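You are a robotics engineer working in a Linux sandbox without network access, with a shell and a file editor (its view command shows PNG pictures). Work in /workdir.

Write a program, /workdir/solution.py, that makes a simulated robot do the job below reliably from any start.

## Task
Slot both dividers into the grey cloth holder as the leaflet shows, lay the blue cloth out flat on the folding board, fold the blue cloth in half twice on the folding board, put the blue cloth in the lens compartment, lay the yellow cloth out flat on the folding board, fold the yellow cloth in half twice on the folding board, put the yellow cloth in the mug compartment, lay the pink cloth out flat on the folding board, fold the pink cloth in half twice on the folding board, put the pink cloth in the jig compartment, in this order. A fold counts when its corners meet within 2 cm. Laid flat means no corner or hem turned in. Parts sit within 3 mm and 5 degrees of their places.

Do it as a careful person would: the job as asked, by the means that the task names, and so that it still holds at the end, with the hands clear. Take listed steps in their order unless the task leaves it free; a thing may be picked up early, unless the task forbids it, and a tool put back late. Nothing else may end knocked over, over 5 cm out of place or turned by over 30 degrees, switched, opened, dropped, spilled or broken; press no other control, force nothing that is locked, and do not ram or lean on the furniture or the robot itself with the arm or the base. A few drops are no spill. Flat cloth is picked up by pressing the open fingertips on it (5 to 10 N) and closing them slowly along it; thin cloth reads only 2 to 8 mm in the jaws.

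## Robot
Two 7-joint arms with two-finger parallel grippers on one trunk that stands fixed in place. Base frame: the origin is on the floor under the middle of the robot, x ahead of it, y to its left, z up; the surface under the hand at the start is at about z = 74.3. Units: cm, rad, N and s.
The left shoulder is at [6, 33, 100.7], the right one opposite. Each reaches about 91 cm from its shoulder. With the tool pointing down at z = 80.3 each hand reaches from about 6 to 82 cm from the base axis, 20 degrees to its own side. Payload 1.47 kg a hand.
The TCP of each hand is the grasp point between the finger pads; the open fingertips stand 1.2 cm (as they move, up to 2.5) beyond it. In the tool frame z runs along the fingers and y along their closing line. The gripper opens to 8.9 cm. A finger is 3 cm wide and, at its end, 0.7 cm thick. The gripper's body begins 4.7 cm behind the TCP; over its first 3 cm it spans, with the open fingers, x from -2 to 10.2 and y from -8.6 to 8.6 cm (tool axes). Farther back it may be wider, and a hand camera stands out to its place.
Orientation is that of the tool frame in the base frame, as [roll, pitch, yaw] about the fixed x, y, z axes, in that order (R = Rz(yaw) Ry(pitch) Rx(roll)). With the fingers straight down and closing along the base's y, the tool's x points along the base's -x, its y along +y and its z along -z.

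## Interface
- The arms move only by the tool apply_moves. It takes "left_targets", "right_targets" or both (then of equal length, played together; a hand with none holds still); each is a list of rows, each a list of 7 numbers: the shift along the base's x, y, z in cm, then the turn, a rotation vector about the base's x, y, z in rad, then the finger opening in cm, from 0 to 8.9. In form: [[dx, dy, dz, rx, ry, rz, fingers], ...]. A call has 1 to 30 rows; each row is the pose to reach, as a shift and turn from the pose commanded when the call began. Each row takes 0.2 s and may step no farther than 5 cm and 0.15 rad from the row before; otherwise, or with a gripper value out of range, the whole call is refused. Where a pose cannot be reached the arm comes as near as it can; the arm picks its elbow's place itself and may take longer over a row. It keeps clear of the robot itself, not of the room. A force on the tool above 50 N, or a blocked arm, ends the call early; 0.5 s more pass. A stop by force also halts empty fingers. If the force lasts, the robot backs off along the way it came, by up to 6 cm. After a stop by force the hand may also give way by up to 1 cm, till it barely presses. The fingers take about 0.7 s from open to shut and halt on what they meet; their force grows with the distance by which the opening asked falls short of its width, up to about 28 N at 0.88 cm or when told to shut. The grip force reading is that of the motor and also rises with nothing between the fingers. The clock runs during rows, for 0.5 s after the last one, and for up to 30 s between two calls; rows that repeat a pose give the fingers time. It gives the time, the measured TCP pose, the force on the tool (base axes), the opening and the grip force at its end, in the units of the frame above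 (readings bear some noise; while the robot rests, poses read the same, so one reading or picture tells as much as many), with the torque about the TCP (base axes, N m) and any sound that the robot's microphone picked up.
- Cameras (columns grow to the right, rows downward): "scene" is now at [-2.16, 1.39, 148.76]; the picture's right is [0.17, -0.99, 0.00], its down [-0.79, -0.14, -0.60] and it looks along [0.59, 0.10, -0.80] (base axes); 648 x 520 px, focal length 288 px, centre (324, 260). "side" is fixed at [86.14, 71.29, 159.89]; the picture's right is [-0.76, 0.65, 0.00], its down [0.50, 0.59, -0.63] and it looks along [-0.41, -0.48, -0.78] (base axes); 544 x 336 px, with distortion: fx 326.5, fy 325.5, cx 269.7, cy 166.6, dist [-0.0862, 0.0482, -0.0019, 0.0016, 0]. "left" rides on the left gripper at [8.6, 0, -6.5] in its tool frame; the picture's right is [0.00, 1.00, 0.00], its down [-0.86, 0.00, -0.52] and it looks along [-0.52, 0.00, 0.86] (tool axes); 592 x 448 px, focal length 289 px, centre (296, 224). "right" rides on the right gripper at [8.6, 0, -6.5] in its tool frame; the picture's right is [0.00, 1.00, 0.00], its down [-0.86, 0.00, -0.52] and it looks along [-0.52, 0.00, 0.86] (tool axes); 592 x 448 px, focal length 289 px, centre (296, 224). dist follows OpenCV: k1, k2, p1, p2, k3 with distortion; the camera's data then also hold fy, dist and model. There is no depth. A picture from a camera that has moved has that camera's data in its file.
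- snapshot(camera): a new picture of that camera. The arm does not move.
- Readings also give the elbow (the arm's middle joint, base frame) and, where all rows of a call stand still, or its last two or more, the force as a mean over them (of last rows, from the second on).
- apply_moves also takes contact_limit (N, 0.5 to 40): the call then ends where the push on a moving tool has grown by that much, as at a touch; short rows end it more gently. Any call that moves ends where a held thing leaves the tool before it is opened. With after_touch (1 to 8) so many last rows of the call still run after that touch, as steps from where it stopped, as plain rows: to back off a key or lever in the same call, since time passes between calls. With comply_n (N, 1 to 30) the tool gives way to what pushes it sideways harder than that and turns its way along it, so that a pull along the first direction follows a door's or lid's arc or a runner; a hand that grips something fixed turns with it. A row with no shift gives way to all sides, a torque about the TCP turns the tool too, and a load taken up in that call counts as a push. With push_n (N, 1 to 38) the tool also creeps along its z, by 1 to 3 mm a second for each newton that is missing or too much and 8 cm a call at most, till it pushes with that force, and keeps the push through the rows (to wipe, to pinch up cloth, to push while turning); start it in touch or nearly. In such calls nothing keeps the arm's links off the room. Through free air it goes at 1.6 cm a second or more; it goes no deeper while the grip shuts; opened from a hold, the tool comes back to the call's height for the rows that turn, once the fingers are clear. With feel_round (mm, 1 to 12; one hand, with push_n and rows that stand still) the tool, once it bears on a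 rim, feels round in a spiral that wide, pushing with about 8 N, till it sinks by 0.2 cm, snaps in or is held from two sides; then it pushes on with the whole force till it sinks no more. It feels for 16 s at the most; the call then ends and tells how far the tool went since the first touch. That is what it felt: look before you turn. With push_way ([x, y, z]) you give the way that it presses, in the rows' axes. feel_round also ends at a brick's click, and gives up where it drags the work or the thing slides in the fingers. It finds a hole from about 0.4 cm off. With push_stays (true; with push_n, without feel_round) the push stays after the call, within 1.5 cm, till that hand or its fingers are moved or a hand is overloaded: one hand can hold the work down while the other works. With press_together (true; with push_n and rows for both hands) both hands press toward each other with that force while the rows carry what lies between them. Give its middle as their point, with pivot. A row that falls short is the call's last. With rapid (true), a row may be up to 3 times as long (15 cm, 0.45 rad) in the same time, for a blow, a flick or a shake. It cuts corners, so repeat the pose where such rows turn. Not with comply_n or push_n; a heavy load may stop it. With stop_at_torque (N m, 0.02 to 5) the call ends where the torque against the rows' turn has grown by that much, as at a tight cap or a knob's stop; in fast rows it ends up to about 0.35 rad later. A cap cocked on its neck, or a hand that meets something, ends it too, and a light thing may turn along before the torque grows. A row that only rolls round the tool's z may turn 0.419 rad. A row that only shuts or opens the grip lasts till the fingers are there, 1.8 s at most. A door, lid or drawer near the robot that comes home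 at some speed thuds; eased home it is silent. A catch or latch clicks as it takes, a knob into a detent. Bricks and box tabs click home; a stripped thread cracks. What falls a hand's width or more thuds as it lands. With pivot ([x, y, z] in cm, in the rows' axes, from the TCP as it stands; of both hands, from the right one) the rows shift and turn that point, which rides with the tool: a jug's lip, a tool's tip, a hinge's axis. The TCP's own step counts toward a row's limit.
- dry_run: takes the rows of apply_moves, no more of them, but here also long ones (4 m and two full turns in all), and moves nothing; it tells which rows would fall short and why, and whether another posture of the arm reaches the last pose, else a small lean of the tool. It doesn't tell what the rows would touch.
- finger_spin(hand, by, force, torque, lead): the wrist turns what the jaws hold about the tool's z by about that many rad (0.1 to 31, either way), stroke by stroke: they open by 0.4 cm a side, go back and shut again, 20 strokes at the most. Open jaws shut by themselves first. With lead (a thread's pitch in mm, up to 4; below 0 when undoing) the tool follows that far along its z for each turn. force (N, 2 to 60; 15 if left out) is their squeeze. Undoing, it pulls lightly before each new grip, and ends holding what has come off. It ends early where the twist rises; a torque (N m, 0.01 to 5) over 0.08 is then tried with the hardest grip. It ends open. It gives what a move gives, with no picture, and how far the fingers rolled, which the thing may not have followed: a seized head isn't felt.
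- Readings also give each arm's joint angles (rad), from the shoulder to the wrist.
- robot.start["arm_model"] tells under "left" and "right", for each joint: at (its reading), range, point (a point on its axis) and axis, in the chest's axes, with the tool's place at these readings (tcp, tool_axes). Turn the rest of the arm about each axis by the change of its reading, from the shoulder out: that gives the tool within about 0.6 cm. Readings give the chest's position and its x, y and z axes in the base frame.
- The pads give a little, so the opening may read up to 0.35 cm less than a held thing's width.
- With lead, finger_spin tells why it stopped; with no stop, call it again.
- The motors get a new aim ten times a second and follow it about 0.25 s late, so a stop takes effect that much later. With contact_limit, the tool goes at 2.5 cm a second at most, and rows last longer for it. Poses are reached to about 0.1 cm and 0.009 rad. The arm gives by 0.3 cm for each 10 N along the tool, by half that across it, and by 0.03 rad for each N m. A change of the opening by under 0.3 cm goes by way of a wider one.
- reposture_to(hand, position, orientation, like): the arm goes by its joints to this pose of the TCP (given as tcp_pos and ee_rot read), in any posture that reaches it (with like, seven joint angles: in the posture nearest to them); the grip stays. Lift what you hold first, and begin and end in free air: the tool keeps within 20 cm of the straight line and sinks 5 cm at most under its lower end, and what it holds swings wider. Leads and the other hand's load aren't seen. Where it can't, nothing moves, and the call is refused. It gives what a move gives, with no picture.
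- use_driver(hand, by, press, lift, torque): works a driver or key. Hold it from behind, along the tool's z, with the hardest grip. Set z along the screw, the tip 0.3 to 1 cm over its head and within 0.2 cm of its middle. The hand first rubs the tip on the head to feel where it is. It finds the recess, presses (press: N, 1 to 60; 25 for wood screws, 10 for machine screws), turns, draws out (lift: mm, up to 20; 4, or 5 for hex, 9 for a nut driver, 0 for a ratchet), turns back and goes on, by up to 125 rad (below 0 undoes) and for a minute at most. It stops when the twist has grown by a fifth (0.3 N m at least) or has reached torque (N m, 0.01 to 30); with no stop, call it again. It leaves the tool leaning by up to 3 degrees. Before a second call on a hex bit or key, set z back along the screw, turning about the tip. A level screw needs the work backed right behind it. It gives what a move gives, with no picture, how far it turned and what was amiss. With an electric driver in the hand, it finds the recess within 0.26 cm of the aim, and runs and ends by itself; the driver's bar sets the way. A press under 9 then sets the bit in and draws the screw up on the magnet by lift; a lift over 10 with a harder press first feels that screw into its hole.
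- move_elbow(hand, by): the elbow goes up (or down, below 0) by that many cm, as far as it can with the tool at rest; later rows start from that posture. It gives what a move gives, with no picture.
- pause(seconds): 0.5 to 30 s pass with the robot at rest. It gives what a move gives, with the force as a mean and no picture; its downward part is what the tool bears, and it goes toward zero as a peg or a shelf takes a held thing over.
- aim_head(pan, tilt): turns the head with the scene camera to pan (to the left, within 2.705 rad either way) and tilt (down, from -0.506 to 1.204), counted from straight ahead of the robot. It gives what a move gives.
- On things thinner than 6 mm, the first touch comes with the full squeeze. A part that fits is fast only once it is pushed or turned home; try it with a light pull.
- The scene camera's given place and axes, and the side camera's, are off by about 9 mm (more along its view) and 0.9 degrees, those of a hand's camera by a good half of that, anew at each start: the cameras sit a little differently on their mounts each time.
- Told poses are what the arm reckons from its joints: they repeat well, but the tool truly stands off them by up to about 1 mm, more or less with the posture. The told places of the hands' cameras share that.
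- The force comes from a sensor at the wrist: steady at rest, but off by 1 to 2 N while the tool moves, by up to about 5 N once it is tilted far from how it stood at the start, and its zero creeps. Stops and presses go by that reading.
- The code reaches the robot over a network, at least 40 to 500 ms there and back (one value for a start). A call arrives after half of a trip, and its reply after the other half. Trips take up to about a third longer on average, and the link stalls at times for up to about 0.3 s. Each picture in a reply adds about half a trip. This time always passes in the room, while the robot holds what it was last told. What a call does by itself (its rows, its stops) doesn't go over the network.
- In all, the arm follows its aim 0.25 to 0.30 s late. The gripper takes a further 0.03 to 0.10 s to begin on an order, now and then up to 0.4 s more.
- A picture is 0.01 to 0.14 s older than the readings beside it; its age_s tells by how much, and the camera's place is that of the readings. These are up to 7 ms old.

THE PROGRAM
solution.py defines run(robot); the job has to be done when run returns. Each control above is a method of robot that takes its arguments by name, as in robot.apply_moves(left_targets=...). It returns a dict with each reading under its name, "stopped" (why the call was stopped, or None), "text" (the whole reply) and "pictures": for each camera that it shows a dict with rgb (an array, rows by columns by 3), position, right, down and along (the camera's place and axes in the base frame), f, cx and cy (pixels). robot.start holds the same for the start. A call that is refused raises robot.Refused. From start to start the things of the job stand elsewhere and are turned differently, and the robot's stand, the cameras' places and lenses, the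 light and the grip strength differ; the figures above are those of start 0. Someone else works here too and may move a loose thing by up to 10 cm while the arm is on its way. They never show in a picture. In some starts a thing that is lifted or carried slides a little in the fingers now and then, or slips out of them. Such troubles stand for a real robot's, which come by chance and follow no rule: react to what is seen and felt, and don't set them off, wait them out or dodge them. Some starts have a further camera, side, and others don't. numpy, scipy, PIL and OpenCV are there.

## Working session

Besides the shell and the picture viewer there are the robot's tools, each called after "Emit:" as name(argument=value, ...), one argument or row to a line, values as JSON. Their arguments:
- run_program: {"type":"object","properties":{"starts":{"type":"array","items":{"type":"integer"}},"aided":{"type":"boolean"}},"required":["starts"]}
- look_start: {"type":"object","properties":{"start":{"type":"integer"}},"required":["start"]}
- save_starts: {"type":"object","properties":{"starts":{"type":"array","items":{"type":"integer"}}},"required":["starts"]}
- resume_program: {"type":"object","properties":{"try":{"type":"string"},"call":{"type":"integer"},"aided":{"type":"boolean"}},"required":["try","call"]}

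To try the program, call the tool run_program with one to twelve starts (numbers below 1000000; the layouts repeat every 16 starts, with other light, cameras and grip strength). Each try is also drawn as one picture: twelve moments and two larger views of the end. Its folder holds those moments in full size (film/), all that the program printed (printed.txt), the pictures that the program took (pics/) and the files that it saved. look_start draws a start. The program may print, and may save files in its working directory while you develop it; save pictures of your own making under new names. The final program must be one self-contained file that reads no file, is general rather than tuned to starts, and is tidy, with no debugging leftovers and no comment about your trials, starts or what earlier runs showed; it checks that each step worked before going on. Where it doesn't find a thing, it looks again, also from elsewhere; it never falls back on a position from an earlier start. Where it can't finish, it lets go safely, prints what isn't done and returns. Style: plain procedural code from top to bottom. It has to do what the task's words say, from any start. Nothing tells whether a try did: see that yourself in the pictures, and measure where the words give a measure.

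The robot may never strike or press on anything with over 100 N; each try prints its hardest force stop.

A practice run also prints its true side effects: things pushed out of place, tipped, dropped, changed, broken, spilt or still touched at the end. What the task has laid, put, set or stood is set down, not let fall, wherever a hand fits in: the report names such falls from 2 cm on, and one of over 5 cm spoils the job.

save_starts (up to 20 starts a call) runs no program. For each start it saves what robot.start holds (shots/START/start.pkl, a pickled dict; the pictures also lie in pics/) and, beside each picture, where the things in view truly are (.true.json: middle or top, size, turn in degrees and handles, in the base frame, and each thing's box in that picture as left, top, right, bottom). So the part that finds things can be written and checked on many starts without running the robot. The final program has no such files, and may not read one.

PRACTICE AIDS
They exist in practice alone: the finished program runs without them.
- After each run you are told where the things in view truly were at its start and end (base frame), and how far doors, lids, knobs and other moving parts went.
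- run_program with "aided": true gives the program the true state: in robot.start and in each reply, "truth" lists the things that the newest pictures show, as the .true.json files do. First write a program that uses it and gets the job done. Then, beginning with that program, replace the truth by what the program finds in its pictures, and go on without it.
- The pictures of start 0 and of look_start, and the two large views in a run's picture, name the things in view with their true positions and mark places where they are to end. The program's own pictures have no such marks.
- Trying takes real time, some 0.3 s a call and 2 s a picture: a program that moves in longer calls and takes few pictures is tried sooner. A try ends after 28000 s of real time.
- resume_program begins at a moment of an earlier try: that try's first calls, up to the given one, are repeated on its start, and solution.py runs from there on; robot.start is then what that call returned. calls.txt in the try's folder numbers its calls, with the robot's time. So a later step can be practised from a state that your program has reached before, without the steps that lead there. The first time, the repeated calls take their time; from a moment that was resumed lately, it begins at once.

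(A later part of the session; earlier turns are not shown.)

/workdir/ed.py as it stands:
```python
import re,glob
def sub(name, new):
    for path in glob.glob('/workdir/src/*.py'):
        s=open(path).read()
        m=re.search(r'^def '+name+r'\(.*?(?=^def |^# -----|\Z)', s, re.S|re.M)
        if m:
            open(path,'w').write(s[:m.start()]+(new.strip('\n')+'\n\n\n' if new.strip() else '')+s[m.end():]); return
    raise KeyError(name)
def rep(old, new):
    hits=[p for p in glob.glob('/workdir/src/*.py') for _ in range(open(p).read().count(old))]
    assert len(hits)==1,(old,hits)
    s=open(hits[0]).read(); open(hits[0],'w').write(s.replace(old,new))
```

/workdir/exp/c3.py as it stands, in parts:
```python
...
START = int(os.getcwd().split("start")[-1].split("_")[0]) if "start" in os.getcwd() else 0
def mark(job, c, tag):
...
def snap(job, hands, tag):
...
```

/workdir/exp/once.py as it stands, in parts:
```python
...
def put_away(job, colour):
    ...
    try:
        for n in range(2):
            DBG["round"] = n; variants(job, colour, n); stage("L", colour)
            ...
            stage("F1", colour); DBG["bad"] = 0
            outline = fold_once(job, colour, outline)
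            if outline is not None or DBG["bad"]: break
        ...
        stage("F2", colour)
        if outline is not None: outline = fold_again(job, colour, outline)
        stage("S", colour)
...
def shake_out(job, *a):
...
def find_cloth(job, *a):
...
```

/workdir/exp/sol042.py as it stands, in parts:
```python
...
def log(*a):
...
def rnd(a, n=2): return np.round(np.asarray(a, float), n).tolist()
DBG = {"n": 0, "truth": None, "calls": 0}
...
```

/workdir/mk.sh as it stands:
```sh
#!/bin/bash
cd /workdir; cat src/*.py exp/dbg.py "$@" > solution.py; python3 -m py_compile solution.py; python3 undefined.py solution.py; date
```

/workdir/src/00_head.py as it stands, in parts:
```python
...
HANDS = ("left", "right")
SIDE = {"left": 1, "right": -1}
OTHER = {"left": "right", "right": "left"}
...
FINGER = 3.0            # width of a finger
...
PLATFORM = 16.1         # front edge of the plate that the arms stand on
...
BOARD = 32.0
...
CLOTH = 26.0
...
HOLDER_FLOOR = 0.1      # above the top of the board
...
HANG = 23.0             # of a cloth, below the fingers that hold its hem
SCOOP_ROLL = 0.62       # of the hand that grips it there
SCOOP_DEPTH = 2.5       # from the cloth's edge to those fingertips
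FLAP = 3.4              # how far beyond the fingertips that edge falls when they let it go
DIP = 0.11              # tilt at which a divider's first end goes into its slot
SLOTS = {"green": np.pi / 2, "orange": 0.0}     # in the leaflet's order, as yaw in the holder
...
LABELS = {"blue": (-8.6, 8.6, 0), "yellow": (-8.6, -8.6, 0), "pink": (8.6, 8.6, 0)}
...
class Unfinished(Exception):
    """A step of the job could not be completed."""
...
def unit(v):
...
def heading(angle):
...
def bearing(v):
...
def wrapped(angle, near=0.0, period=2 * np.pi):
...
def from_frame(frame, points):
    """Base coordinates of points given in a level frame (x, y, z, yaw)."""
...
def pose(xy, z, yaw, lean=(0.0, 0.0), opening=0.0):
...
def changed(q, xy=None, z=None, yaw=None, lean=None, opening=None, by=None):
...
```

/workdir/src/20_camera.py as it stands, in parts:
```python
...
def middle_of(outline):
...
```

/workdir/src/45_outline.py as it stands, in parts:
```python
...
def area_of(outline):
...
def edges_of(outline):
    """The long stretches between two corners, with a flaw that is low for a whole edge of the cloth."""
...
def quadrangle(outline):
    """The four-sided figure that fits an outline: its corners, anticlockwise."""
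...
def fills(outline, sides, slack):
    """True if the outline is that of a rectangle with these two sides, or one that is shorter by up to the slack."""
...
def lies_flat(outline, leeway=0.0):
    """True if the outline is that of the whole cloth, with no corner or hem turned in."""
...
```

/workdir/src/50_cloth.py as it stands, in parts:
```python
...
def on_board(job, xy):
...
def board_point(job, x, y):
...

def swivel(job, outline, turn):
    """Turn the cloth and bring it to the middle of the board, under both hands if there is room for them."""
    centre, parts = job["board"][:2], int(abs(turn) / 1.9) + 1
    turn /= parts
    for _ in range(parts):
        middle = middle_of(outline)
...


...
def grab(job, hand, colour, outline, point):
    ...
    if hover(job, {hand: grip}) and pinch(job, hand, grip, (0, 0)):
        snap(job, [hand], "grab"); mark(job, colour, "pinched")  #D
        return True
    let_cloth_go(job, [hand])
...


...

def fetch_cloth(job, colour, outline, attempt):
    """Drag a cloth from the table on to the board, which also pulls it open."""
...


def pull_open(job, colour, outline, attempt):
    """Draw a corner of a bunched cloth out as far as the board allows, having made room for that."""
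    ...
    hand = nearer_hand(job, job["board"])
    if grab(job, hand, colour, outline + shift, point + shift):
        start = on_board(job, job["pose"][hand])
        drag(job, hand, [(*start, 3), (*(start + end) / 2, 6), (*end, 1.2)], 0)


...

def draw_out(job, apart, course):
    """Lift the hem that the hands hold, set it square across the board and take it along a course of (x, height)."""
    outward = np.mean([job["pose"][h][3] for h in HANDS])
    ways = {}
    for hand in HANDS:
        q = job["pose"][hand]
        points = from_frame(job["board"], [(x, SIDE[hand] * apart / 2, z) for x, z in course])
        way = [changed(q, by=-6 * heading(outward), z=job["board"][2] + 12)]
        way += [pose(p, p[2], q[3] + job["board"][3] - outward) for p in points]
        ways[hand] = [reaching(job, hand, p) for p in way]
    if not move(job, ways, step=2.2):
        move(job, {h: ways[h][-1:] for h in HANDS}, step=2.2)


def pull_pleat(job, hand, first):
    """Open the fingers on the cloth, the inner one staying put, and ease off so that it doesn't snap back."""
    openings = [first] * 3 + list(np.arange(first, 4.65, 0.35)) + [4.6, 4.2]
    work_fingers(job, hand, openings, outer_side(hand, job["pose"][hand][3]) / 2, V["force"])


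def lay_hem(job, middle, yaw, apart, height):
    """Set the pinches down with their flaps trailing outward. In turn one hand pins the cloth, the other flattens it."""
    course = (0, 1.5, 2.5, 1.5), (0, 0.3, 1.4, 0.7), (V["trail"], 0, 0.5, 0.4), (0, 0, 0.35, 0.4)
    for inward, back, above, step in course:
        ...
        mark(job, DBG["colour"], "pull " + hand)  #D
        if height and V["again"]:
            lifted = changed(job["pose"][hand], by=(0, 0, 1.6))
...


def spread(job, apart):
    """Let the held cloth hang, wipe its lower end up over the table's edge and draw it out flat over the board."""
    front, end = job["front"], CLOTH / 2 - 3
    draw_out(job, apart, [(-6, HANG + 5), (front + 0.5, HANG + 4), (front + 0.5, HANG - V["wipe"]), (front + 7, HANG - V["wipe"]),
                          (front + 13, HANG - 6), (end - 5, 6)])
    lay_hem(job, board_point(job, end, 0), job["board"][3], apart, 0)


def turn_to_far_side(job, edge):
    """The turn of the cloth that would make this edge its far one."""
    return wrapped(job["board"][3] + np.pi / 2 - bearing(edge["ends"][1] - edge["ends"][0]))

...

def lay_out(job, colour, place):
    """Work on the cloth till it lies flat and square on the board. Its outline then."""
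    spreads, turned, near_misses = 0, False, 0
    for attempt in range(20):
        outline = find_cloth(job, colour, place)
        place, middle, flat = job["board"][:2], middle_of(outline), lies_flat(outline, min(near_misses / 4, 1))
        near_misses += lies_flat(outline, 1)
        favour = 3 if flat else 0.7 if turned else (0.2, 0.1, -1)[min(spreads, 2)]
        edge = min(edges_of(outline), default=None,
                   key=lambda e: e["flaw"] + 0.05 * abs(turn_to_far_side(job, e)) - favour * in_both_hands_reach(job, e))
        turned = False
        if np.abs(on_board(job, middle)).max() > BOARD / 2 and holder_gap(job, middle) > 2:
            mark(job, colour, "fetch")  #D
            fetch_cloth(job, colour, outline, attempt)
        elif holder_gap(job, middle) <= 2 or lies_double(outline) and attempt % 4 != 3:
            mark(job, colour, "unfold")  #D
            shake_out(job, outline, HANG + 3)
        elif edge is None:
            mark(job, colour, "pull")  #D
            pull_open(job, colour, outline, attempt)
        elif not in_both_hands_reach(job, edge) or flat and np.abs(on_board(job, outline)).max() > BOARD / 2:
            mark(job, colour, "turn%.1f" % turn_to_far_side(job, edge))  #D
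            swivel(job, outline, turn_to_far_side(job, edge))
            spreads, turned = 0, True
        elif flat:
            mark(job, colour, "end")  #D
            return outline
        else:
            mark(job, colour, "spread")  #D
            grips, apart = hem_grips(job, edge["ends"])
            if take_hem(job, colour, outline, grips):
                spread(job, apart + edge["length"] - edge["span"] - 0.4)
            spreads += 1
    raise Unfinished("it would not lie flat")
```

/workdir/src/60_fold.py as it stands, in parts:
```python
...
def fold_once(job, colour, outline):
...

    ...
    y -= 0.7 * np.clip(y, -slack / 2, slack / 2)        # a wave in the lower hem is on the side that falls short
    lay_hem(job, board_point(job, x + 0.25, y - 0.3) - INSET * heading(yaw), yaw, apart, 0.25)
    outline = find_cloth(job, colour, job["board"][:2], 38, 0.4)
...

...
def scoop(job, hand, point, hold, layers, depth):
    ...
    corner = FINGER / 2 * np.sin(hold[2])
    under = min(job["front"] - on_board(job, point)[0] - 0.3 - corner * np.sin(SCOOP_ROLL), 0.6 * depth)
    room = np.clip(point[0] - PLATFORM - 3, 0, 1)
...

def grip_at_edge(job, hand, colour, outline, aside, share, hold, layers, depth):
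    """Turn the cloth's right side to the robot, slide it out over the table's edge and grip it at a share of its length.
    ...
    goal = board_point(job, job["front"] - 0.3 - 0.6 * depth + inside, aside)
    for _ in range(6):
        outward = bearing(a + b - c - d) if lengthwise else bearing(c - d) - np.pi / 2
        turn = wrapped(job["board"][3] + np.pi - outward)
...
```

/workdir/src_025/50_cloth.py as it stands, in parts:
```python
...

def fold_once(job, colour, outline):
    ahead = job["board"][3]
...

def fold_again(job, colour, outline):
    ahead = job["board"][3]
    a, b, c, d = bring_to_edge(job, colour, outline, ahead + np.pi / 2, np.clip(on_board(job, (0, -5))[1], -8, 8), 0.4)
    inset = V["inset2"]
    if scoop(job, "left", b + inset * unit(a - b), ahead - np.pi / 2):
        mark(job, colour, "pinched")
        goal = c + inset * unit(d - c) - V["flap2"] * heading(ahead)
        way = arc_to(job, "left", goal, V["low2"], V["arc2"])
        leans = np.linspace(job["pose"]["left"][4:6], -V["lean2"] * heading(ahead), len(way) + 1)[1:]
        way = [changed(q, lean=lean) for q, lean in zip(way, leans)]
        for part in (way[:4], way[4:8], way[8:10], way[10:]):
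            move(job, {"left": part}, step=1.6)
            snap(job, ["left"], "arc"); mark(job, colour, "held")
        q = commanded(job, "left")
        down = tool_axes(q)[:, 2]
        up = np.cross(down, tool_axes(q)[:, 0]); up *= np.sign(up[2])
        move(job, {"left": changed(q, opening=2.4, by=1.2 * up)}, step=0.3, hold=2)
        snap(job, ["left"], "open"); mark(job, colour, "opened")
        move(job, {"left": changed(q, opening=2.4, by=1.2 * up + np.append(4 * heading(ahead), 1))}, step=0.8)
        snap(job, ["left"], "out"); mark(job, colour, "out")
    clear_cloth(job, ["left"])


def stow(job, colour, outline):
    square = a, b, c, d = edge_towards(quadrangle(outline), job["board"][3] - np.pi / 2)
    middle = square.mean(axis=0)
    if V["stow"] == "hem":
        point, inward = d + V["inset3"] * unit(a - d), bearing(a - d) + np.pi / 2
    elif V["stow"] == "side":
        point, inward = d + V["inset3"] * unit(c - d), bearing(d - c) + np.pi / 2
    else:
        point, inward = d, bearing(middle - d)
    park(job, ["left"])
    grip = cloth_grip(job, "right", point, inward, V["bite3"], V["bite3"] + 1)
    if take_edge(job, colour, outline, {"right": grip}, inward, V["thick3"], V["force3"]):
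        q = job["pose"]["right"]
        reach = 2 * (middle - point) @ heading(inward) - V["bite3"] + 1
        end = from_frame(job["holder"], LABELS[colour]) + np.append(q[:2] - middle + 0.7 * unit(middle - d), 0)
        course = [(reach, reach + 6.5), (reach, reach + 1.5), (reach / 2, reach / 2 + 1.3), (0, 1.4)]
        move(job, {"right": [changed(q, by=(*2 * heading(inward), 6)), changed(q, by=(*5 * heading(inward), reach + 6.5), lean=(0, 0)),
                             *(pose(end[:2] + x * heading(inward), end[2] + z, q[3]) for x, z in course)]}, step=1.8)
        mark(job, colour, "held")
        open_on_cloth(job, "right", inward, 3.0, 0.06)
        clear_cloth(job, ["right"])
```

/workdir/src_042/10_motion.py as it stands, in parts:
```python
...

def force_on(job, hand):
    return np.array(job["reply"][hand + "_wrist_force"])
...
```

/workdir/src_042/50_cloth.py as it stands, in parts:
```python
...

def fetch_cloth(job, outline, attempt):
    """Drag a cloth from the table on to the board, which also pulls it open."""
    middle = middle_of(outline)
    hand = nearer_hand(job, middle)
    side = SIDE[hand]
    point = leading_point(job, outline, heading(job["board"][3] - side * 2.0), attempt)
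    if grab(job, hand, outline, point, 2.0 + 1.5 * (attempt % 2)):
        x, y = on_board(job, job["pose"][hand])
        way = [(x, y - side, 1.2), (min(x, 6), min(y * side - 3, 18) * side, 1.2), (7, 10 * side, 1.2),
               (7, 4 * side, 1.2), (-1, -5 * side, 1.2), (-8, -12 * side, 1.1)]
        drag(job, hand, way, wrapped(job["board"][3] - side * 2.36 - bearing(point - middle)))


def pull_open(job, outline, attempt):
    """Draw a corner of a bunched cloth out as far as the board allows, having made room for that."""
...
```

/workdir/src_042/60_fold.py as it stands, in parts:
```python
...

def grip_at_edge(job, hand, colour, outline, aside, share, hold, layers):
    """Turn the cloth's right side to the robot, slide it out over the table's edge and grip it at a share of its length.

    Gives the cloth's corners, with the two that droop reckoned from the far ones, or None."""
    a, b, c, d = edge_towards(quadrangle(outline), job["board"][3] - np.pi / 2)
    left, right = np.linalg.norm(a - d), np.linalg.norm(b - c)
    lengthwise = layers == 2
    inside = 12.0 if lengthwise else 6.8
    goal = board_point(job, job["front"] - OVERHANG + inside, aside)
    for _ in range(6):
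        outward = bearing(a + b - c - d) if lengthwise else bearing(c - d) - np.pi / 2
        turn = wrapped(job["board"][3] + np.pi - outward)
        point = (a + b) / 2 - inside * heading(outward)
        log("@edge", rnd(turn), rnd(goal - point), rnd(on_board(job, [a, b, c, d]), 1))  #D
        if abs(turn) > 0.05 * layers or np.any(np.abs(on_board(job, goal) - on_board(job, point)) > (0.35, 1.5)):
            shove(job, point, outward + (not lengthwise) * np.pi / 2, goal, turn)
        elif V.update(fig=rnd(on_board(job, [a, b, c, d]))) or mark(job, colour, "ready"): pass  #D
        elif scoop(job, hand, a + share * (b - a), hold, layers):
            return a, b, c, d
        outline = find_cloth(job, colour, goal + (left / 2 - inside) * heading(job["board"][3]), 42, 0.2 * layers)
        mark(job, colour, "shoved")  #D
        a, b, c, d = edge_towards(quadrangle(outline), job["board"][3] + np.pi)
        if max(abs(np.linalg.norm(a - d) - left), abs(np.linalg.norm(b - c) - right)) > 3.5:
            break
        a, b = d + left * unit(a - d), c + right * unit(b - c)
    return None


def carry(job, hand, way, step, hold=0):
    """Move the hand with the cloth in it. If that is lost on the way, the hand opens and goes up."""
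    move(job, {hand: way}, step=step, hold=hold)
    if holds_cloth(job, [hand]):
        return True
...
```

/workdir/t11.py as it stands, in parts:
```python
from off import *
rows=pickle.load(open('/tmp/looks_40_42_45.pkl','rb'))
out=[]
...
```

```bash
cd /workdir; python3 t10.py 42 45; sed -i 's/40_42_45/42_45/' t11.py; python3 t11.py
```

```text
302
45_109b0 p33 0.97->1.0 err 0.1 0.1 flaw 0.8 span 24.7
45_105b0 p32 0.86->1.0 err 0.1 0.1 flaw 0.5 span 25.8
42_3y0 p54 0.90->0.98 err 0.1 0.1 flaw 0.6 span 24.9
42_2p0 p70 0.92->1.0 err 0.1 0.1 flaw 0.5 span 26.2
42_4b1 p68 0.89->0.9 err 0.1 0.1 flaw 0.7 span 25.6
45_106b0 p31 0.75->0.99 err 0.1 0.1 flaw 0.6 span 25.8
42_1y0 p46 0.63->0.89 err 0.1 0.2 flaw 0.7 span 25.5
45_98b0 p35 0.94->None err 0.1 0.2 flaw 0.8 span 24.5
45_111b0 p25 0.90->0.98 err 0.1 0.2 flaw 0.5 span 24.1
42_0y1 p86 0.94->0.95 err 0.1 0.2 flaw 0.5 span 24.7
42_6b0 p27 0.98->0.99 err 0.1 0.2 flaw 0.5 span 25.2
42_4b1 p60 0.86->0.89 err 0.1 0.2 flaw 0.7 span 24.4
42_6y0 p49 0.94->0.98 err 0.0 0.2 flaw 0.6 span 25.7
42_2b0 p27 0.75->0.95 err 0.1 0.2 flaw 0.8 span 24.5
42_4b1 p71 0.90->0.89 err 0.1 0.2 flaw 0.6 span 25.0
45_106y0 p58 0.98->0.98 err 0.1 0.2 flaw 0.5 span 25.6
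42_1p0 p70 0.92->1.0 err 0.1 0.2 flaw 0.4 span 26.2
45_109p0 p87 0.95->0.94 err 0.1 0.2 flaw 0.5 span 25.4
42_15b0 p27 0.94->1.0 err 0.1 0.2 flaw 0.5 span 25.5
45_106y0 p54 0.97->0.97 err 0.2 0.2 flaw 0.6 span 25.3
42_10y0 p51 0.88->0.87 err 0.1 0.2 flaw 0.7 span 25.4
42_1b0 p24 0.98->0.99 err 0.1 0.2 flaw 0.4 span 25.3
42_6b0 p24 0.93->0.98 err 0.2 0.2 flaw 0.5 span 24.5
45_106b0 p24 0.71->0.73 err 0.2 0.2 flaw 0.4 span 25.4
42_2y0 p50 0.63->1.0 err 0.2 0.2 flaw 0.4 span 25.8
45_98b0 p31 0.59->0.94 err 0.2 0.2 flaw 0.9 span 24.2
42_3b0 p23 0.89->0.99 err 0.2 0.2 flaw 0.6 span 25.6
45_100b0 p27 0.84->0.97 err 0.2 0.2 flaw 0.4 span 25.6
45_105y0 p61 0.98->0.97 err 0.1 0.2 flaw 0.5 span 25.3
45_106p0 p80 0.79->1.0 err 0.1 0.2 flaw 0.5 span 25.6
42_1y0 p50 0.91->0.99 err 0.2 0.3 flaw 0.5 span 24.6
45_109y0 p61 0.97->0.9 err 0.2 0.3 flaw 0.5 span 25.2
42_10y0 p48 0.81->0.88 err 0.1 0.3 flaw 0.6 span 25.5
42_3p0 p74 0.83->1.0 err 0.1 0.3 flaw 0.4 span 25.6
42_6y0 p53 0.99->1.0 err 0.3 0.3 flaw 0.5 span 25.5
42_4b0 p24 0.96->0.97 err 0.2 0.3 flaw 0.4 span 25.5
42_0y1 p94 0.92->None err 0.2 0.3 flaw 0.7 span 24.0
42_8b0 p23 0.97->1.0 err 0.3 0.3 flaw 0.5 span 25.2
42_1y0 p43 0.59->0.63 err 0.3 0.3 flaw 1.5 span 19.9
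45_109b0 p30 0.85->0.97 err 0.2 0.3 flaw 0.8 span 24.4
45_109y0 p64 0.90->0.96 err 0.1 0.3 flaw 0.6 span 25.5
45_97b0 p25 0.75->0.98 err 0.1 0.3 flaw 0.7 span 25.0
42_6y0 p46 0.60->0.94 err 0.2 0.3 flaw 0.8 span 25.4
42_10y0 p59 0.98->0.99 err 0.1 0.3 flaw 0.6 span 25.1
45_106y0 p51 0.62->0.97 err 0.2 0.3 flaw 0.8 span 25.6
42_0b0 p26 0.86->1.0 err 0.2 0.4 flaw 0.6 span 24.7
42_0y1 p91 0.93->0.92 err 0.2 0.4 flaw 0.5 span 24.5
45_101b0 p35 0.64->None err 0.2 0.4 flaw 1.5 span 24.4
42_11b2 p78 0.72->0.94 err 0.2 0.4 flaw 1.2 span 24.1
45_106b0 p27 0.73->0.75 err 0.1 0.4 flaw 0.9 span 24.8
45_97y0 p48 0.68->0.76 err 0.2 0.4 flaw 1.0 span 25.4
45_97y0 p53 0.84->0.9 err 0.1 0.4 flaw 0.5 span 24.5
45_109y0 p57 0.56->0.91 err 0.2 0.5 flaw 0.9 span 25.3
42_0y1 p79 0.72->0.81 err 0.1 0.5 flaw 1.0 span 22.8
42_4b0 p27 0.97->0.98 err 0.3 0.5 flaw 0.6 span 24.9
42_15y0 p63 0.86->0.97 err 0.1 0.5 flaw 0.6 span 24.9
42_2b0 p31 0.98->0.99 err 0.2 0.5 flaw 0.7 span 25.4
42_0y1 p83 0.82->0.94 err 0.0 0.5 flaw 0.6 span 24.2
42_0y0 p45 0.57->0.98 err 0.4 0.5 flaw 1.0 span 25.0
42_4b1 p75 0.89->0.96 err 0.3 0.5 flaw 0.9 span 25.0
45_109p0 p91 0.95->None err 0.2 0.5 flaw 0.7 span 25.4
42_11b0 p24 0.98->0.99 err 0.1 0.6 flaw 0.7 span 23.6
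42_10b0 p24 0.69->1.0 err 0.2 0.7 flaw 0.9 span 24.7
42_13b0 p29 0.79->0.99 err 0.2 0.8 flaw 0.6 span 24.9
42_13b1 p62 0.77->0.82 err 0.4 0.8 flaw 1.0 span 23.8
42_4b1 p57 0.87->0.86 err 0.1 0.8 flaw 0.9 span 25.0
42_3y0 p50 0.79->0.91 err 0.2 1.1 flaw 0.9 span 23.9
42_3y0 p46 0.68->0.78 err 0.5 1.2 flaw 1.2 span 21.9  BETTER 0.5 flaw 1.6 span 20.2
42_13b1 p76 0.77->0.77 err 1.0 1.3 flaw 1.4 span 20.9
45_110b0 p31 0.66->0.95 err 1.0 1.4 flaw 0.9 span 24.3
42_10y0 p55 0.88->0.97 err 0.1 1.4 flaw 1.1 span 25.4  BETTER 0.3 flaw 1.4 span 24.7
42_13b1 p73 0.79->0.77 err 1.0 1.5 flaw 1.3 span 20.7
42_11b2 p67 0.67->0.64 err 0.3 1.5 flaw 1.6 span 20.6  BETTER 0.3 flaw 1.6 span 23.7
42_3y0 p43 0.59->0.68 err 0.3 1.8 flaw 1.6 span 18.2
45_110b0 p34 0.95->0.95 err 1.2 1.9 flaw 0.7 span 23.9  BETTER 0.9 flaw 0.7 span 23.7
42_15y0 p53 0.76->0.67 err 0.2 2.0 flaw 2.0 span 19.4
42_13b1 p69 0.77->0.78 err 1.6 2.2 flaw 1.1 span 23.1
42_13b1 p55 0.55->0.61 err 1.3 2.3 flaw 1.0 span 24.3
42_13b1 p66 0.82->0.77 err 1.1 2.3 flaw 1.3 span 23.2  BETTER 1.1 flaw 1.5 span 21.7
45_110b0 p27 0.65->0.65 err 0.7 2.6 flaw 1.0 span 24.5  BETTER 0.7 flaw 1.1 span 24.0
42_4b1 p64 0.89->0.82 err 0.3 2.8 flaw 1.0 span 24.4  BETTER 0.3 flaw 0.6 span 25.2
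42_4b1 p53 0.84->0.81 err 0.3 2.9 flaw 0.6 span 24.5  BETTER 0.3 flaw 0.6 span 25.5
42_15y0 p60 0.74->0.86 err 0.5 3.6 flaw 1.2 span 20.4  BETTER 0.5 flaw 1.3 span 24.9
42_13b0 p25 0.76->0.77 err 0.3 4.0 flaw 1.0 span 21.6
42_13b1 p59 0.65->0.77 err 0.0 4.0 flaw 1.6 span 22.9
45_109b0 p26 0.76->0.83 err 0.1 4.0 flaw 1.1 span 21.2  BETTER 0.6 flaw 1.8 span 17.9
42_0b0 p23 0.65->0.86 err 0.4 4.2 flaw 1.2 span 20.6  BETTER 0.6 flaw 2.2 span 18.1
42_10y0 p44 0.84->0.8 err 0.1 4.2 flaw 1.0 span 22.1  BETTER 0.3 flaw 0.6 span 25.3
42_2b0 p23 0.67->0.73 err 0.1 4.3 flaw 1.4 span 20.0  BETTER 0.9 flaw 1.9 span 17.4
42_0y1 p68 0.55->0.62 err 2.1 4.6 flaw 1.6 span 18.8
42_0y1 p71 0.62->0.64 err 1.6 5.0 flaw 1.9 span 20.3
42_0y1 p75 0.65->0.71 err 0.1 5.0 flaw 1.6 span 21.8
42_15y0 p46 0.70->0.68 err 0.2 5.6 flaw 1.5 span 19.2
42_15y0 p56 0.67->0.71 err 0.2 6.2 flaw 1.5 span 23.0  BETTER 0.4 flaw 1.4 span 21.8
42_15y0 p49 0.68->0.72 err 0.2 6.9 flaw 1.7 span 18.4
42_11b2 p74 0.73->0.7 err 2.6 7.6 flaw 1.3 span 24.9  BETTER 0.6 flaw 1.5 span 23.6
42_11b2 p63 0.64->0.64 err 1.4 8.2 flaw 1.4 span 21.2  BETTER 0.5 flaw 0.8 span 24.8
42_11b2 p71 0.66->0.73 err 2.5 8.3 flaw 1.2 span 25.1  BETTER 0.3 flaw 1.7 span 23.7
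```

```bash
cd /workdir; python3 looks.py 045 106b,109y,109p,97y 8 6 8
```

```text
27
```

View /workdir/view/a.png

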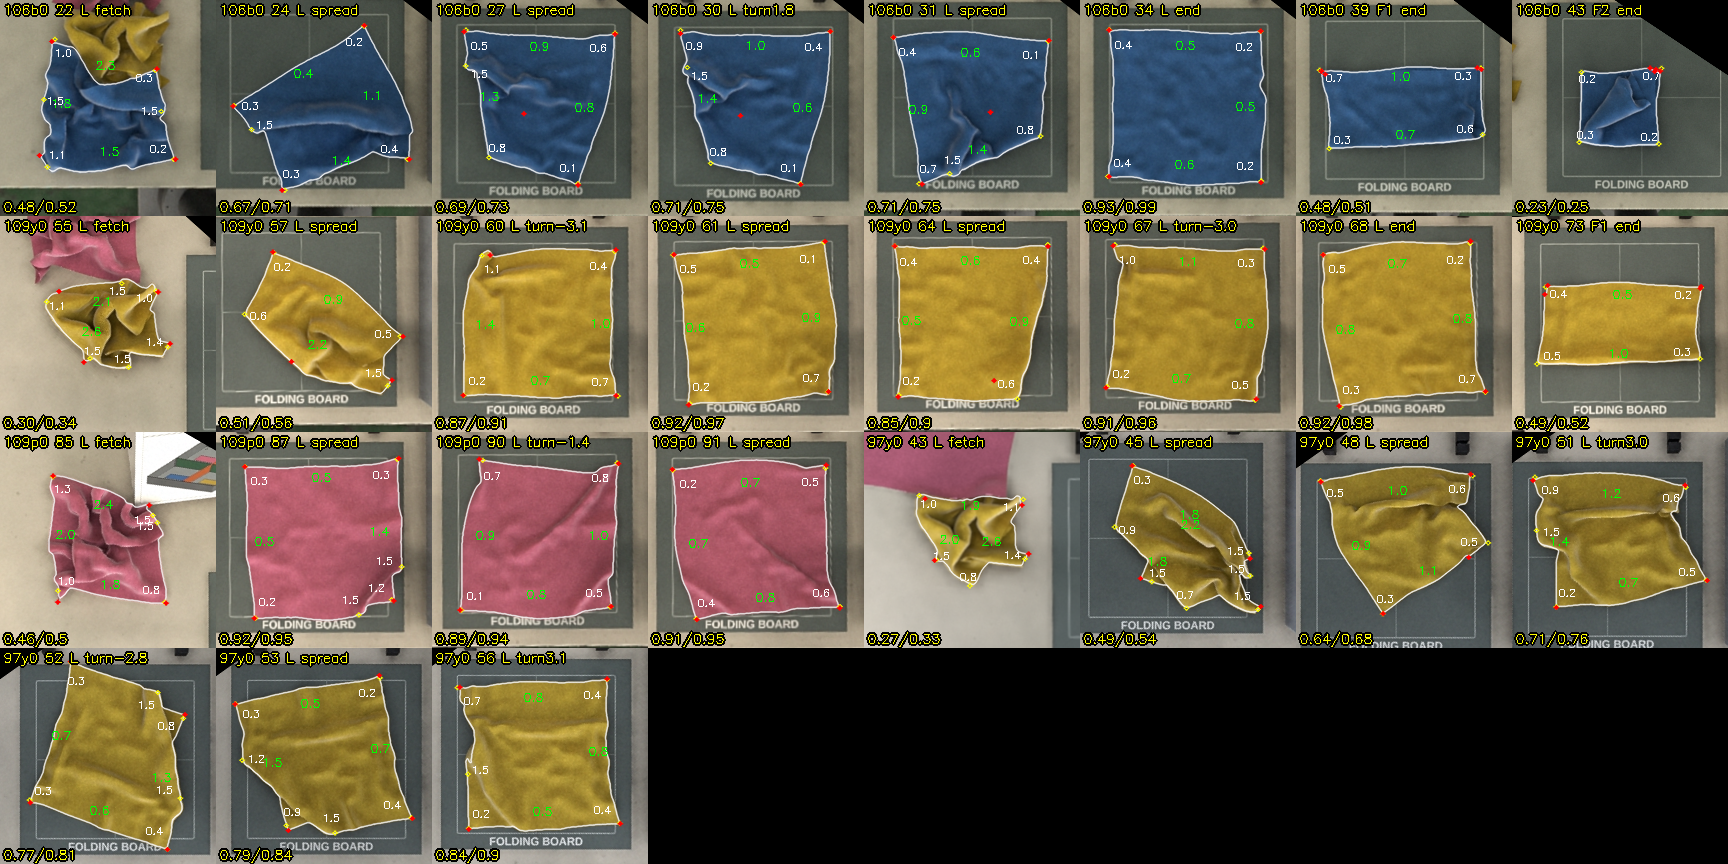

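```bash
cd /workdir; cp -r src src_045; python3 - <<'E'
from ed import *
import re
s=open('src/50_cloth.py').read()
s=re.sub(r'^V = .*$','V = {"deep": 3.6, "op": 4.0, "shake": 0}  #D',s,flags=re.M)
for k,v in (('V["wipe"]','8'),('V["trail"]','0.8'),('V["force"]','3'),(' and V["again"]','')): s=s.replace(k,v)
open('src/50_cloth.py','w').write(s)
sub('force_on','')
sub('grab','''
def grab(job, hand, outline, point):
    """Pinch a crumpled cloth just inside a corner of its outline. True if it is held."""
    around = outline[np.linalg.norm(outline - point, axis=1) < 7].mean(axis=0)
    inward = bearing(0.8 * around + 0.2 * middle_of(outline) - point)
    xy = point + V["deep"] * heading(inward)
    grip = pose(xy, ground(job, xy), wrapped(inward + np.pi / 2, azimuth(job, hand, xy), np.pi), opening=V["op"])
    park(job, [OTHER[hand]])
    if hover(job, {hand: grip}) and pinch(job, hand, grip, (0, 0)):
        mark(job, DBG["colour"], "pinched")  #D
        return True
    let_cloth_go(job, [hand])
    return False
''')
sub('fetch_cloth','''
def fetch_cloth(job, outline, attempt):
    """Drag a cloth from the table on to the board, which also pulls it open."""
    middle = middle_of(outline)
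    hand = nearer_hand(job, middle)
    side = SIDE[hand]
    point = leading_point(job, outline, heading(job["board"][3] - side * 2.0), attempt)
    if grab(job, hand, outline, point):
        x, y = on_board(job, job["pose"][hand])
        way = [(x, y - side, 1.2), (min(x, 6), min(y * side - 3, 18) * side, 1.2), (7, 10 * side, 1.2),
               (7, 4 * side, 1.2), (-1, -4 * side, 1.2), (-7.5, -10.5 * side, 1.1)]
        drag(job, hand, way, wrapped(job["board"][3] - side * 2.36 - bearing(point - middle)))
''')
rep('def pull_open(job, colour, outline, attempt):','def pull_open(job, outline, attempt):')
rep('grab(job, hand, colour, outline + shift, point + shift)','grab(job, hand, outline + shift, point + shift)')
rep('[(*start, 3), (*(start + end) / 2, 6), (*end, 1.2)]','[(*start, 2), (*(start + end) / 2, 3), (*end, 1.2)]')
rep('''def swivel(job, outline, turn):
    """Turn the cloth and bring it to the middle of the board, under both hands if there is room for them."""
    centre, parts = job["board"][:2], int(abs(turn) / 1.9) + 1
''','''def swivel(job, outline, turn):
    """Turn the cloth and bring it to the middle of the board, under both hands if there is room for them."""
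    farthest = ((outline - middle_of(outline)) @ heading(job["board"][3] - turn)).max()
    centre, parts = board_point(job, min(CLOTH / 2 - farthest, 0), 0), int(abs(turn) / 1.9) + 1
''')
rep('''def pull_pleat(''','''def shake(job):
    """Shake the cloth that hangs from both hands, so that its creases fall open."""
    way, beats = {1: ((7, 0), [1, -1] * 5), 2: ((6, 0), [0.5, 1, 0, -1, 0, 1, 0, -1, 0, 1]), 3: ((0, 7), [1, -1] * 5),
                  4: ((7.4, 0), [1, 1, -1, -1, 1, 1, -1, -1])}[V["shake"]]
    rows = [[*beat * np.append(way[0] * heading(job["board"][3]), way[1]), 0, 0, 0, 0] for beat in beats + [0]]
    mark(job, DBG["colour"], "hang"); snap(job, ["scene"], "hang")  #D
    send(job, {h: rows for h in HANDS}, rapid=True)
    snap(job, ["scene"], "shaken"); mark(job, DBG["colour"], "shaken")  #D


def pull_pleat(''')
sub('spread','''
def spread(job, apart):
    """Shake the held cloth out, wipe its lower end up over the table's edge and draw it out flat over the board."""
    front, end = job["front"], CLOTH / 2 - 3
    draw_out(job, apart, [(-8, HANG + (10 if V["shake"] == 3 else 5))])
    if V["shake"]:
        shake(job)
    draw_out(job, apart, [(front + 0.5, HANG + 4), (front + 0.5, HANG - 8), (front + 7, HANG - 8),
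                          (front + 13, HANG - 6), (end - 5, 6)])
    lay_hem(job, board_point(job, end, 0), job["board"][3], apart, 0)
''')
sub('draw_out','''
def draw_out(job, apart, course):
    """Lift the hem that the hands hold, set it square across the board and take it along a course of (x, height)."""
    outward = np.mean([job["pose"][h][3] for h in HANDS])
    rising = min(job["pose"][h][2] for h in HANDS) < job["board"][2] + 10
    ways = {}
    for hand in HANDS:
        q = job["pose"][hand]
        points = from_frame(job["board"], [(x, SIDE[hand] * apart / 2, z) for x, z in course])
        way = [changed(q, by=-6 * heading(outward), z=job["board"][2] + 12)] if rising else []
        way += [pose(p, p[2], q[3] + job["board"][3] - outward) for p in points]
        ways[hand] = [reaching(job, hand, p) for p in way]
    if not move(job, ways, step=2.2):
        move(job, {h: ways[h][-1:] for h in HANDS}, step=2.2)
''')
sub('lies_double','')
sub('lay_out','''
def lay_out(job, colour, place):
    """Work on the cloth till it lies flat and square on the board. Its outline then."""
    spreads, turns, near_misses = 0, 0, 0
    for attempt in range(40):
        outline = find_cloth(job, colour, place)
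        place, middle, flat = job["board"][:2], middle_of(outline), lies_flat(outline, np.clip(near_misses / 6 - 0.3, 0, 1))
        near_misses += lies_flat(outline, 1)
        favour = 3 if flat else 0.7 * turns if turns else (0.2, 0.1, -1)[min(spreads, 2)]
        edge = min(edges_of(outline), default=None,
                   key=lambda e: e["flaw"] + 0.05 * abs(turn_to_far_side(job, e)) - favour * in_both_hands_reach(job, e))
        if holder_gap(job, middle) <= 2:
            mark(job, colour, "unfold")  #D
            shake_out(job, outline, HANG + 3)
        elif np.abs(on_board(job, middle)).max() > BOARD / 2:
            mark(job, colour, "fetch")  #D
            fetch_cloth(job, outline, attempt)
        elif edge is None or turns > 2:
            mark(job, colour, "pull")  #D
            pull_open(job, outline, attempt)
            turns = 0
        elif not in_both_hands_reach(job, edge) or flat and np.abs(on_board(job, outline)).max() > BOARD / 2:
            mark(job, colour, "turn%.1f" % turn_to_far_side(job, edge))  #D
            swivel(job, outline, turn_to_far_side(job, edge))
            spreads, turns = 0, turns + 1
        elif flat:
            mark(job, colour, "end")  #D
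            return outline
        else:
            variants(job, colour, attempt); mark(job, colour, "spread")  #D
            grips, apart = hem_grips(job, edge["ends"])
            if take_hem(job, colour, outline, grips):
                spread(job, apart + edge["length"] - edge["span"] - 0.4)
            spreads, turns = spreads + 1, 0
    raise Unfinished("it would not lie flat")
''')
rep('''        mark(job, colour, "pinched")
''','''        mark(job, colour, "pinched")  #D
''')
rep('x + 0.25, y - 0.3)','x + 0.25, y)')
rep('''        spread(job, apart)
        return None
''','''        spread(job, apart)
        swivel(job, find_cloth(job, colour, job["board"][:2]), np.pi / (1 + attempt % 2))      # curling corners are better held
        return None
''')
rep('def fold_once(job, colour, outline):','def fold_once(job, colour, outline, attempt):')
sub('scoop','''
def scoop(job, hand, point, hold, depth, thickness):
    """Grip the cloth flat where it hangs over the table's edge: one finger lifts it from below, the other shuts on it.

    True if what the fingers then hold is within a range of thickness."""
    corner = FINGER / 2 * np.sin(hold[2])
    under = min(job["front"] - on_board(job, point)[0] - 0.3, 0.6 * depth)
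    room = np.clip(point[0] - PLATFORM - 3, 0, 1)
    low = -min(under - 0.05, 1.45 + room) / np.tan(SCOOP_ROLL) - room
    course = [(7, 6, 7.6), (-0.4, 3, 7.6), (-0.9, 1.2, 7.6), (-0.4, -room - corner, 7.6), (under - 0.05, low, 7.6),
              (under, 0.6, 7.6), (depth - 0.4, 0.9, 7.6), (depth, 1.0, 0), (depth - 0.2, 1.4, 2.4)]
    way = [rolled(hold, point + x * heading(hold[0]), job["table"] + corner + z, SCOOP_ROLL, opening)
           for x, z, opening in course]

    def take(*steps, **options):
        return move(job, {hand: [way[i] for i in steps]}, **options)

    park(job, [OTHER[hand]])
    if take(0, 1):
        take(2, 3, 4, step=0.5, contact_limit=8)
        for _ in range(3 * take(5, 6, step=0.5, contact_limit=8)):
            take(7, step=0.4, hold=2)
            snap(job, [hand], "scoop"); mark(job, DBG["colour"], "pinched")  #D
            if job["reply"][hand + "_opening"] < thickness[0]:
                break
            if job["reply"][hand + "_opening"] < thickness[1]:
                return True
            take(8, step=0.3, hold=2)       # a hem that stands on edge props the fingers apart
        take(6, 2, 1, step=0.5)
    take(0)
    return False
''')
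sub('grip_at_edge','''
def grip_at_edge(job, hand, colour, outline, aside, share, hold, layers):
    """Turn the cloth's right side to the robot, slide it out over the table's edge and grip it at a share of its length.

    Gives the cloth's corners, with the two that droop reckoned from the far ones, and the depth of the grip, or None."""
    a, b, c, d = edge_towards(quadrangle(outline), job["board"][3] - np.pi / 2)
    left, right = np.linalg.norm(a - d), np.linalg.norm(b - c)
    lengthwise, misses = layers == 2, 0
    inside = 12.0 if lengthwise else 7.2
    for _ in range(10):
        depth = SCOOP_DEPTH[layers] + 0.6 * (misses > 0)
        thickness = 0.135 + (0.06 - 0.008 * misses) * layers, 0.28 + 0.075 * layers + 0.2 * misses
        goal = board_point(job, job["front"] - 0.3 - 0.6 * depth + inside, aside)
        outward = bearing(a + b - c - d) if lengthwise else bearing(c - d) - np.pi / 2
        turn = wrapped(job["board"][3] + np.pi - outward)
        point = (a + b) / 2 + ((share - 0.5) * (b - a) @ heading(outward) - inside) * heading(outward)
        log("@edge", rnd(turn), rnd(goal - point), rnd(on_board(job, [a, b, c, d]), 1))  #D
        if abs(turn) > 0.05 * layers or np.any(np.abs(on_board(job, goal) - on_board(job, point)) > (0.35, 1.5)):
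            shove(job, point, outward + (not lengthwise) * np.pi / 2, goal, turn)
        elif V.update(fig=rnd(on_board(job, [a, b, c, d])), misses=misses) or mark(job, colour, "ready"): pass  #D
        elif scoop(job, hand, a + share * (b - a), hold, depth, thickness):
            return a, b, c, d, depth
        else:
            misses += 1
        outline = find_cloth(job, colour, goal + (left / 2 - inside) * heading(job["board"][3]), 42, 0.2 * layers)
        mark(job, colour, "shoved")  #D
        a, b, c, d = edge_towards(quadrangle(outline), job["board"][3] + np.pi)
        if max(abs(np.linalg.norm(a - d) - left), abs(np.linalg.norm(b - c) - right)) > 3.5:
            break
        a, b = d + left * unit(a - d), c + right * unit(b - c)
    return None
''')
sub('fold_again','''
def fold_again(job, colour, outline):
    """Take one end of the strip at the table's edge and lay it on the other end. The outline then, or None."""
    forward, ahead = job["board"][3], heading(job["board"][3])
    aside = np.clip(midline(job) + 8, -8, 8)
    hold = forward, -1, np.clip((midline(job) - aside - 2) / 60, 0, 0.6)
    share, low, roll = 0.55, 1.8 + FINGER / 2 * np.sin(hold[2]), -0.4
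    grip = grip_at_edge(job, "left", colour, outline, aside, share, hold, 2)
    if grip is None:
        return None
    a, b, c, d, depth = grip
    point = a + share * (b - a)
    start = point + depth * ahead
    goal = c + (point - b) - (depth + FLAP + 1.5 * (point - b) @ ahead) * ahead
    arc = [rolled(hold, start + (goal - start) * (t / 2 + (1 - np.cos(np.pi * t)) / 4),
                  job["board"][2] + low - 0.9 * (1 - t) + 8.3 * np.sin(np.pi * t), SCOOP_ROLL + t * (roll - SCOOP_ROLL))
           for t in np.linspace(0, 1, 13)[1:]]
    if not carry(job, "left", arc, 1.6):
        return None
    slip_out(job, "left", goal, hold, job["board"][2] + low, roll, depth + 0.5)
    pat(job, "left", c + 1.7 * unit(d - c), forward)
    outline = find_cloth(job, colour, (c + d) / 2 - CLOTH / 4 * ahead, 30, 0.8)
    V["fig"] = rnd(on_board(job, quadrangle(outline))); mark(job, colour, "end")  #D
    return outline if fills(outline, (CLOTH / 2 + 0.5, CLOTH / 2 + 0.5), 2.8) else None
''')
sub('stow','''
def stow(job, colour, outline):
    """Take the folded cloth by its hems, tip it up, and tip it down again in its compartment. True if it lies there."""
    forward, centre = job["board"][3], from_frame(job["holder"], LABELS[colour])[:2]
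    floor = job["board"][2] + HOLDER_FLOOR
    aside = min(max(midline(job) - 3, -8), midline(job) + 8) if midline(job) < 12 else midline(job) - 10
    hold, share, low, roll = (forward, 1, 0), 0.78, 1.25, 0.42
    grip = grip_at_edge(job, "right", colour, outline, aside, share, hold, 4)
    if grip is None:
        return False
    a, b, _, _, depth = grip
    point, hang, angles = a + share * (b - a), CLOTH / 2 - 0.3 - depth, np.linspace(0, np.pi / 2, 6)
    up = [rolled(hold, point + (depth + 0.9 * hang * (1 - np.cos(t))) * heading(forward),
                 floor + 1 + hang * np.sin(t), SCOOP_ROLL - 0.15 * t) for t in angles[1:]]
    cramped = np.linalg.norm(centre - job["shoulder"]["right"][:2]) < 50 or centre[0] < PLATFORM + 30
    hold = wrapped(job["holder"][3], forward, np.pi / 2) - cramped * np.pi / 2, 1, 0
    ahead, left = heading(hold[0]), heading(hold[0] + np.pi / 2)
    goal = centre + (depth - 5.3) * ahead - 2.8 * left
    down = [rolled(hold, goal + 0.9 * hang * (1 - np.cos(t)) * ahead, floor + low + (hang + 1 - low) * np.sin(t),
                   roll - 0.15 * t) for t in angles[::-1]]
    down = [within_reach(job, "right", q) for q in [changed(down[0], by=(*-3 * ahead, z)) for z in (9, 2.5)] + down]
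    if not (carry(job, "right", up + [changed(up[-1], by=(0, 0, 9))], 1.6) and carry(job, "right", down[:1], 2.5, 2)
            and not mark(job, colour, "up")  #D
            and carry(job, "right", down[1:], 1.2)):
        return False
    slip_out(job, "right", goal, hold, floor + low, roll, depth - 0.3)
    pat(job, "right", centre - 6.2 * ahead - 4.6 * left, hold[0] + np.pi)
    outline = find_cloth(job, colour, centre, 30, 0.8)
    V["fig"] = rnd(on_board(job, quadrangle(outline))); mark(job, colour, "end")  #D
    return np.linalg.norm(middle_of(outline) - centre) < 2.5 and 0.2 < area_of(outline) / CLOTH ** 2 < 0.33
''')
rep('''SCOOP_ROLL = 0.62       # of the hand that grips it there
SCOOP_DEPTH = 2.5       # from the cloth's edge to those fingertips
FLAP = 3.4              # how far beyond the fingertips that edge falls when they let it go
''','''SCOOP_ROLL = 0.62       # of the hand that grips a cloth at the table's edge
SCOOP_DEPTH = {2: 2.5, 4: 3.2}      # from the cloth's edge to those fingertips, by its layers
FLAP = 0.9              # how much farther than that the edge falls when it is turned over and let go
''')
rep('''    for _ in range(6):
        DBG["round"] = _; variants(job, colour, _)''','''    for attempt in range(8):
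        DBG["round"] = attempt; variants(job, colour, attempt)''')
rep('outline = fold_once(job, colour, outline)','outline = fold_once(job, colour, outline, attempt)')
E
sed -i 's/fold_once(job, colour, outline)/fold_once(job, colour, outline, n)/; s/range(2):/range(3):/' exp/once.py
cat > exp/e21.py <<'E'
LIMIT, END = 480, 1400
def variants(job, colour, n):
    k = START + 5 * list(LABELS).index(colour)
    V["deep"], V["op"] = [(2.0, 5.0), (3.6, 4.0)][k % 2]
    V["shake"] = 1 + k // 2 % 4
E
./mk.sh exp/c3.py exp/once.py exp/e21.py; grep -n "scoop\]" runs/045_start109/log.txt | head -8 | cut -c1-200
```

```text
undefined set() unused {'layout', '_photo', 'closeup', 'traced'}
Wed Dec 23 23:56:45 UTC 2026
```

```bash
cd /workdir; python3 - <<'E'
from ed import *
rep('on_board(job, point)[0] - 0.3, 0.6 * depth)','on_board(job, point)[0] - 0.3 - corner * np.sin(SCOOP_ROLL), 0.6 * depth)')
E
cat > exp/nodiv.py <<'E'
def slot_divider(job, colour): pass
E
sed -i 's/LIMIT, END = .*/LIMIT, END = 330, 520/' exp/e21.py; ./mk.sh exp/c3.py exp/once.py exp/e21.py exp/nodiv.py
```

```text
undefined set() unused {'layout', 'closeup', '_photo', 'traced'}
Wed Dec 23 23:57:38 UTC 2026
```

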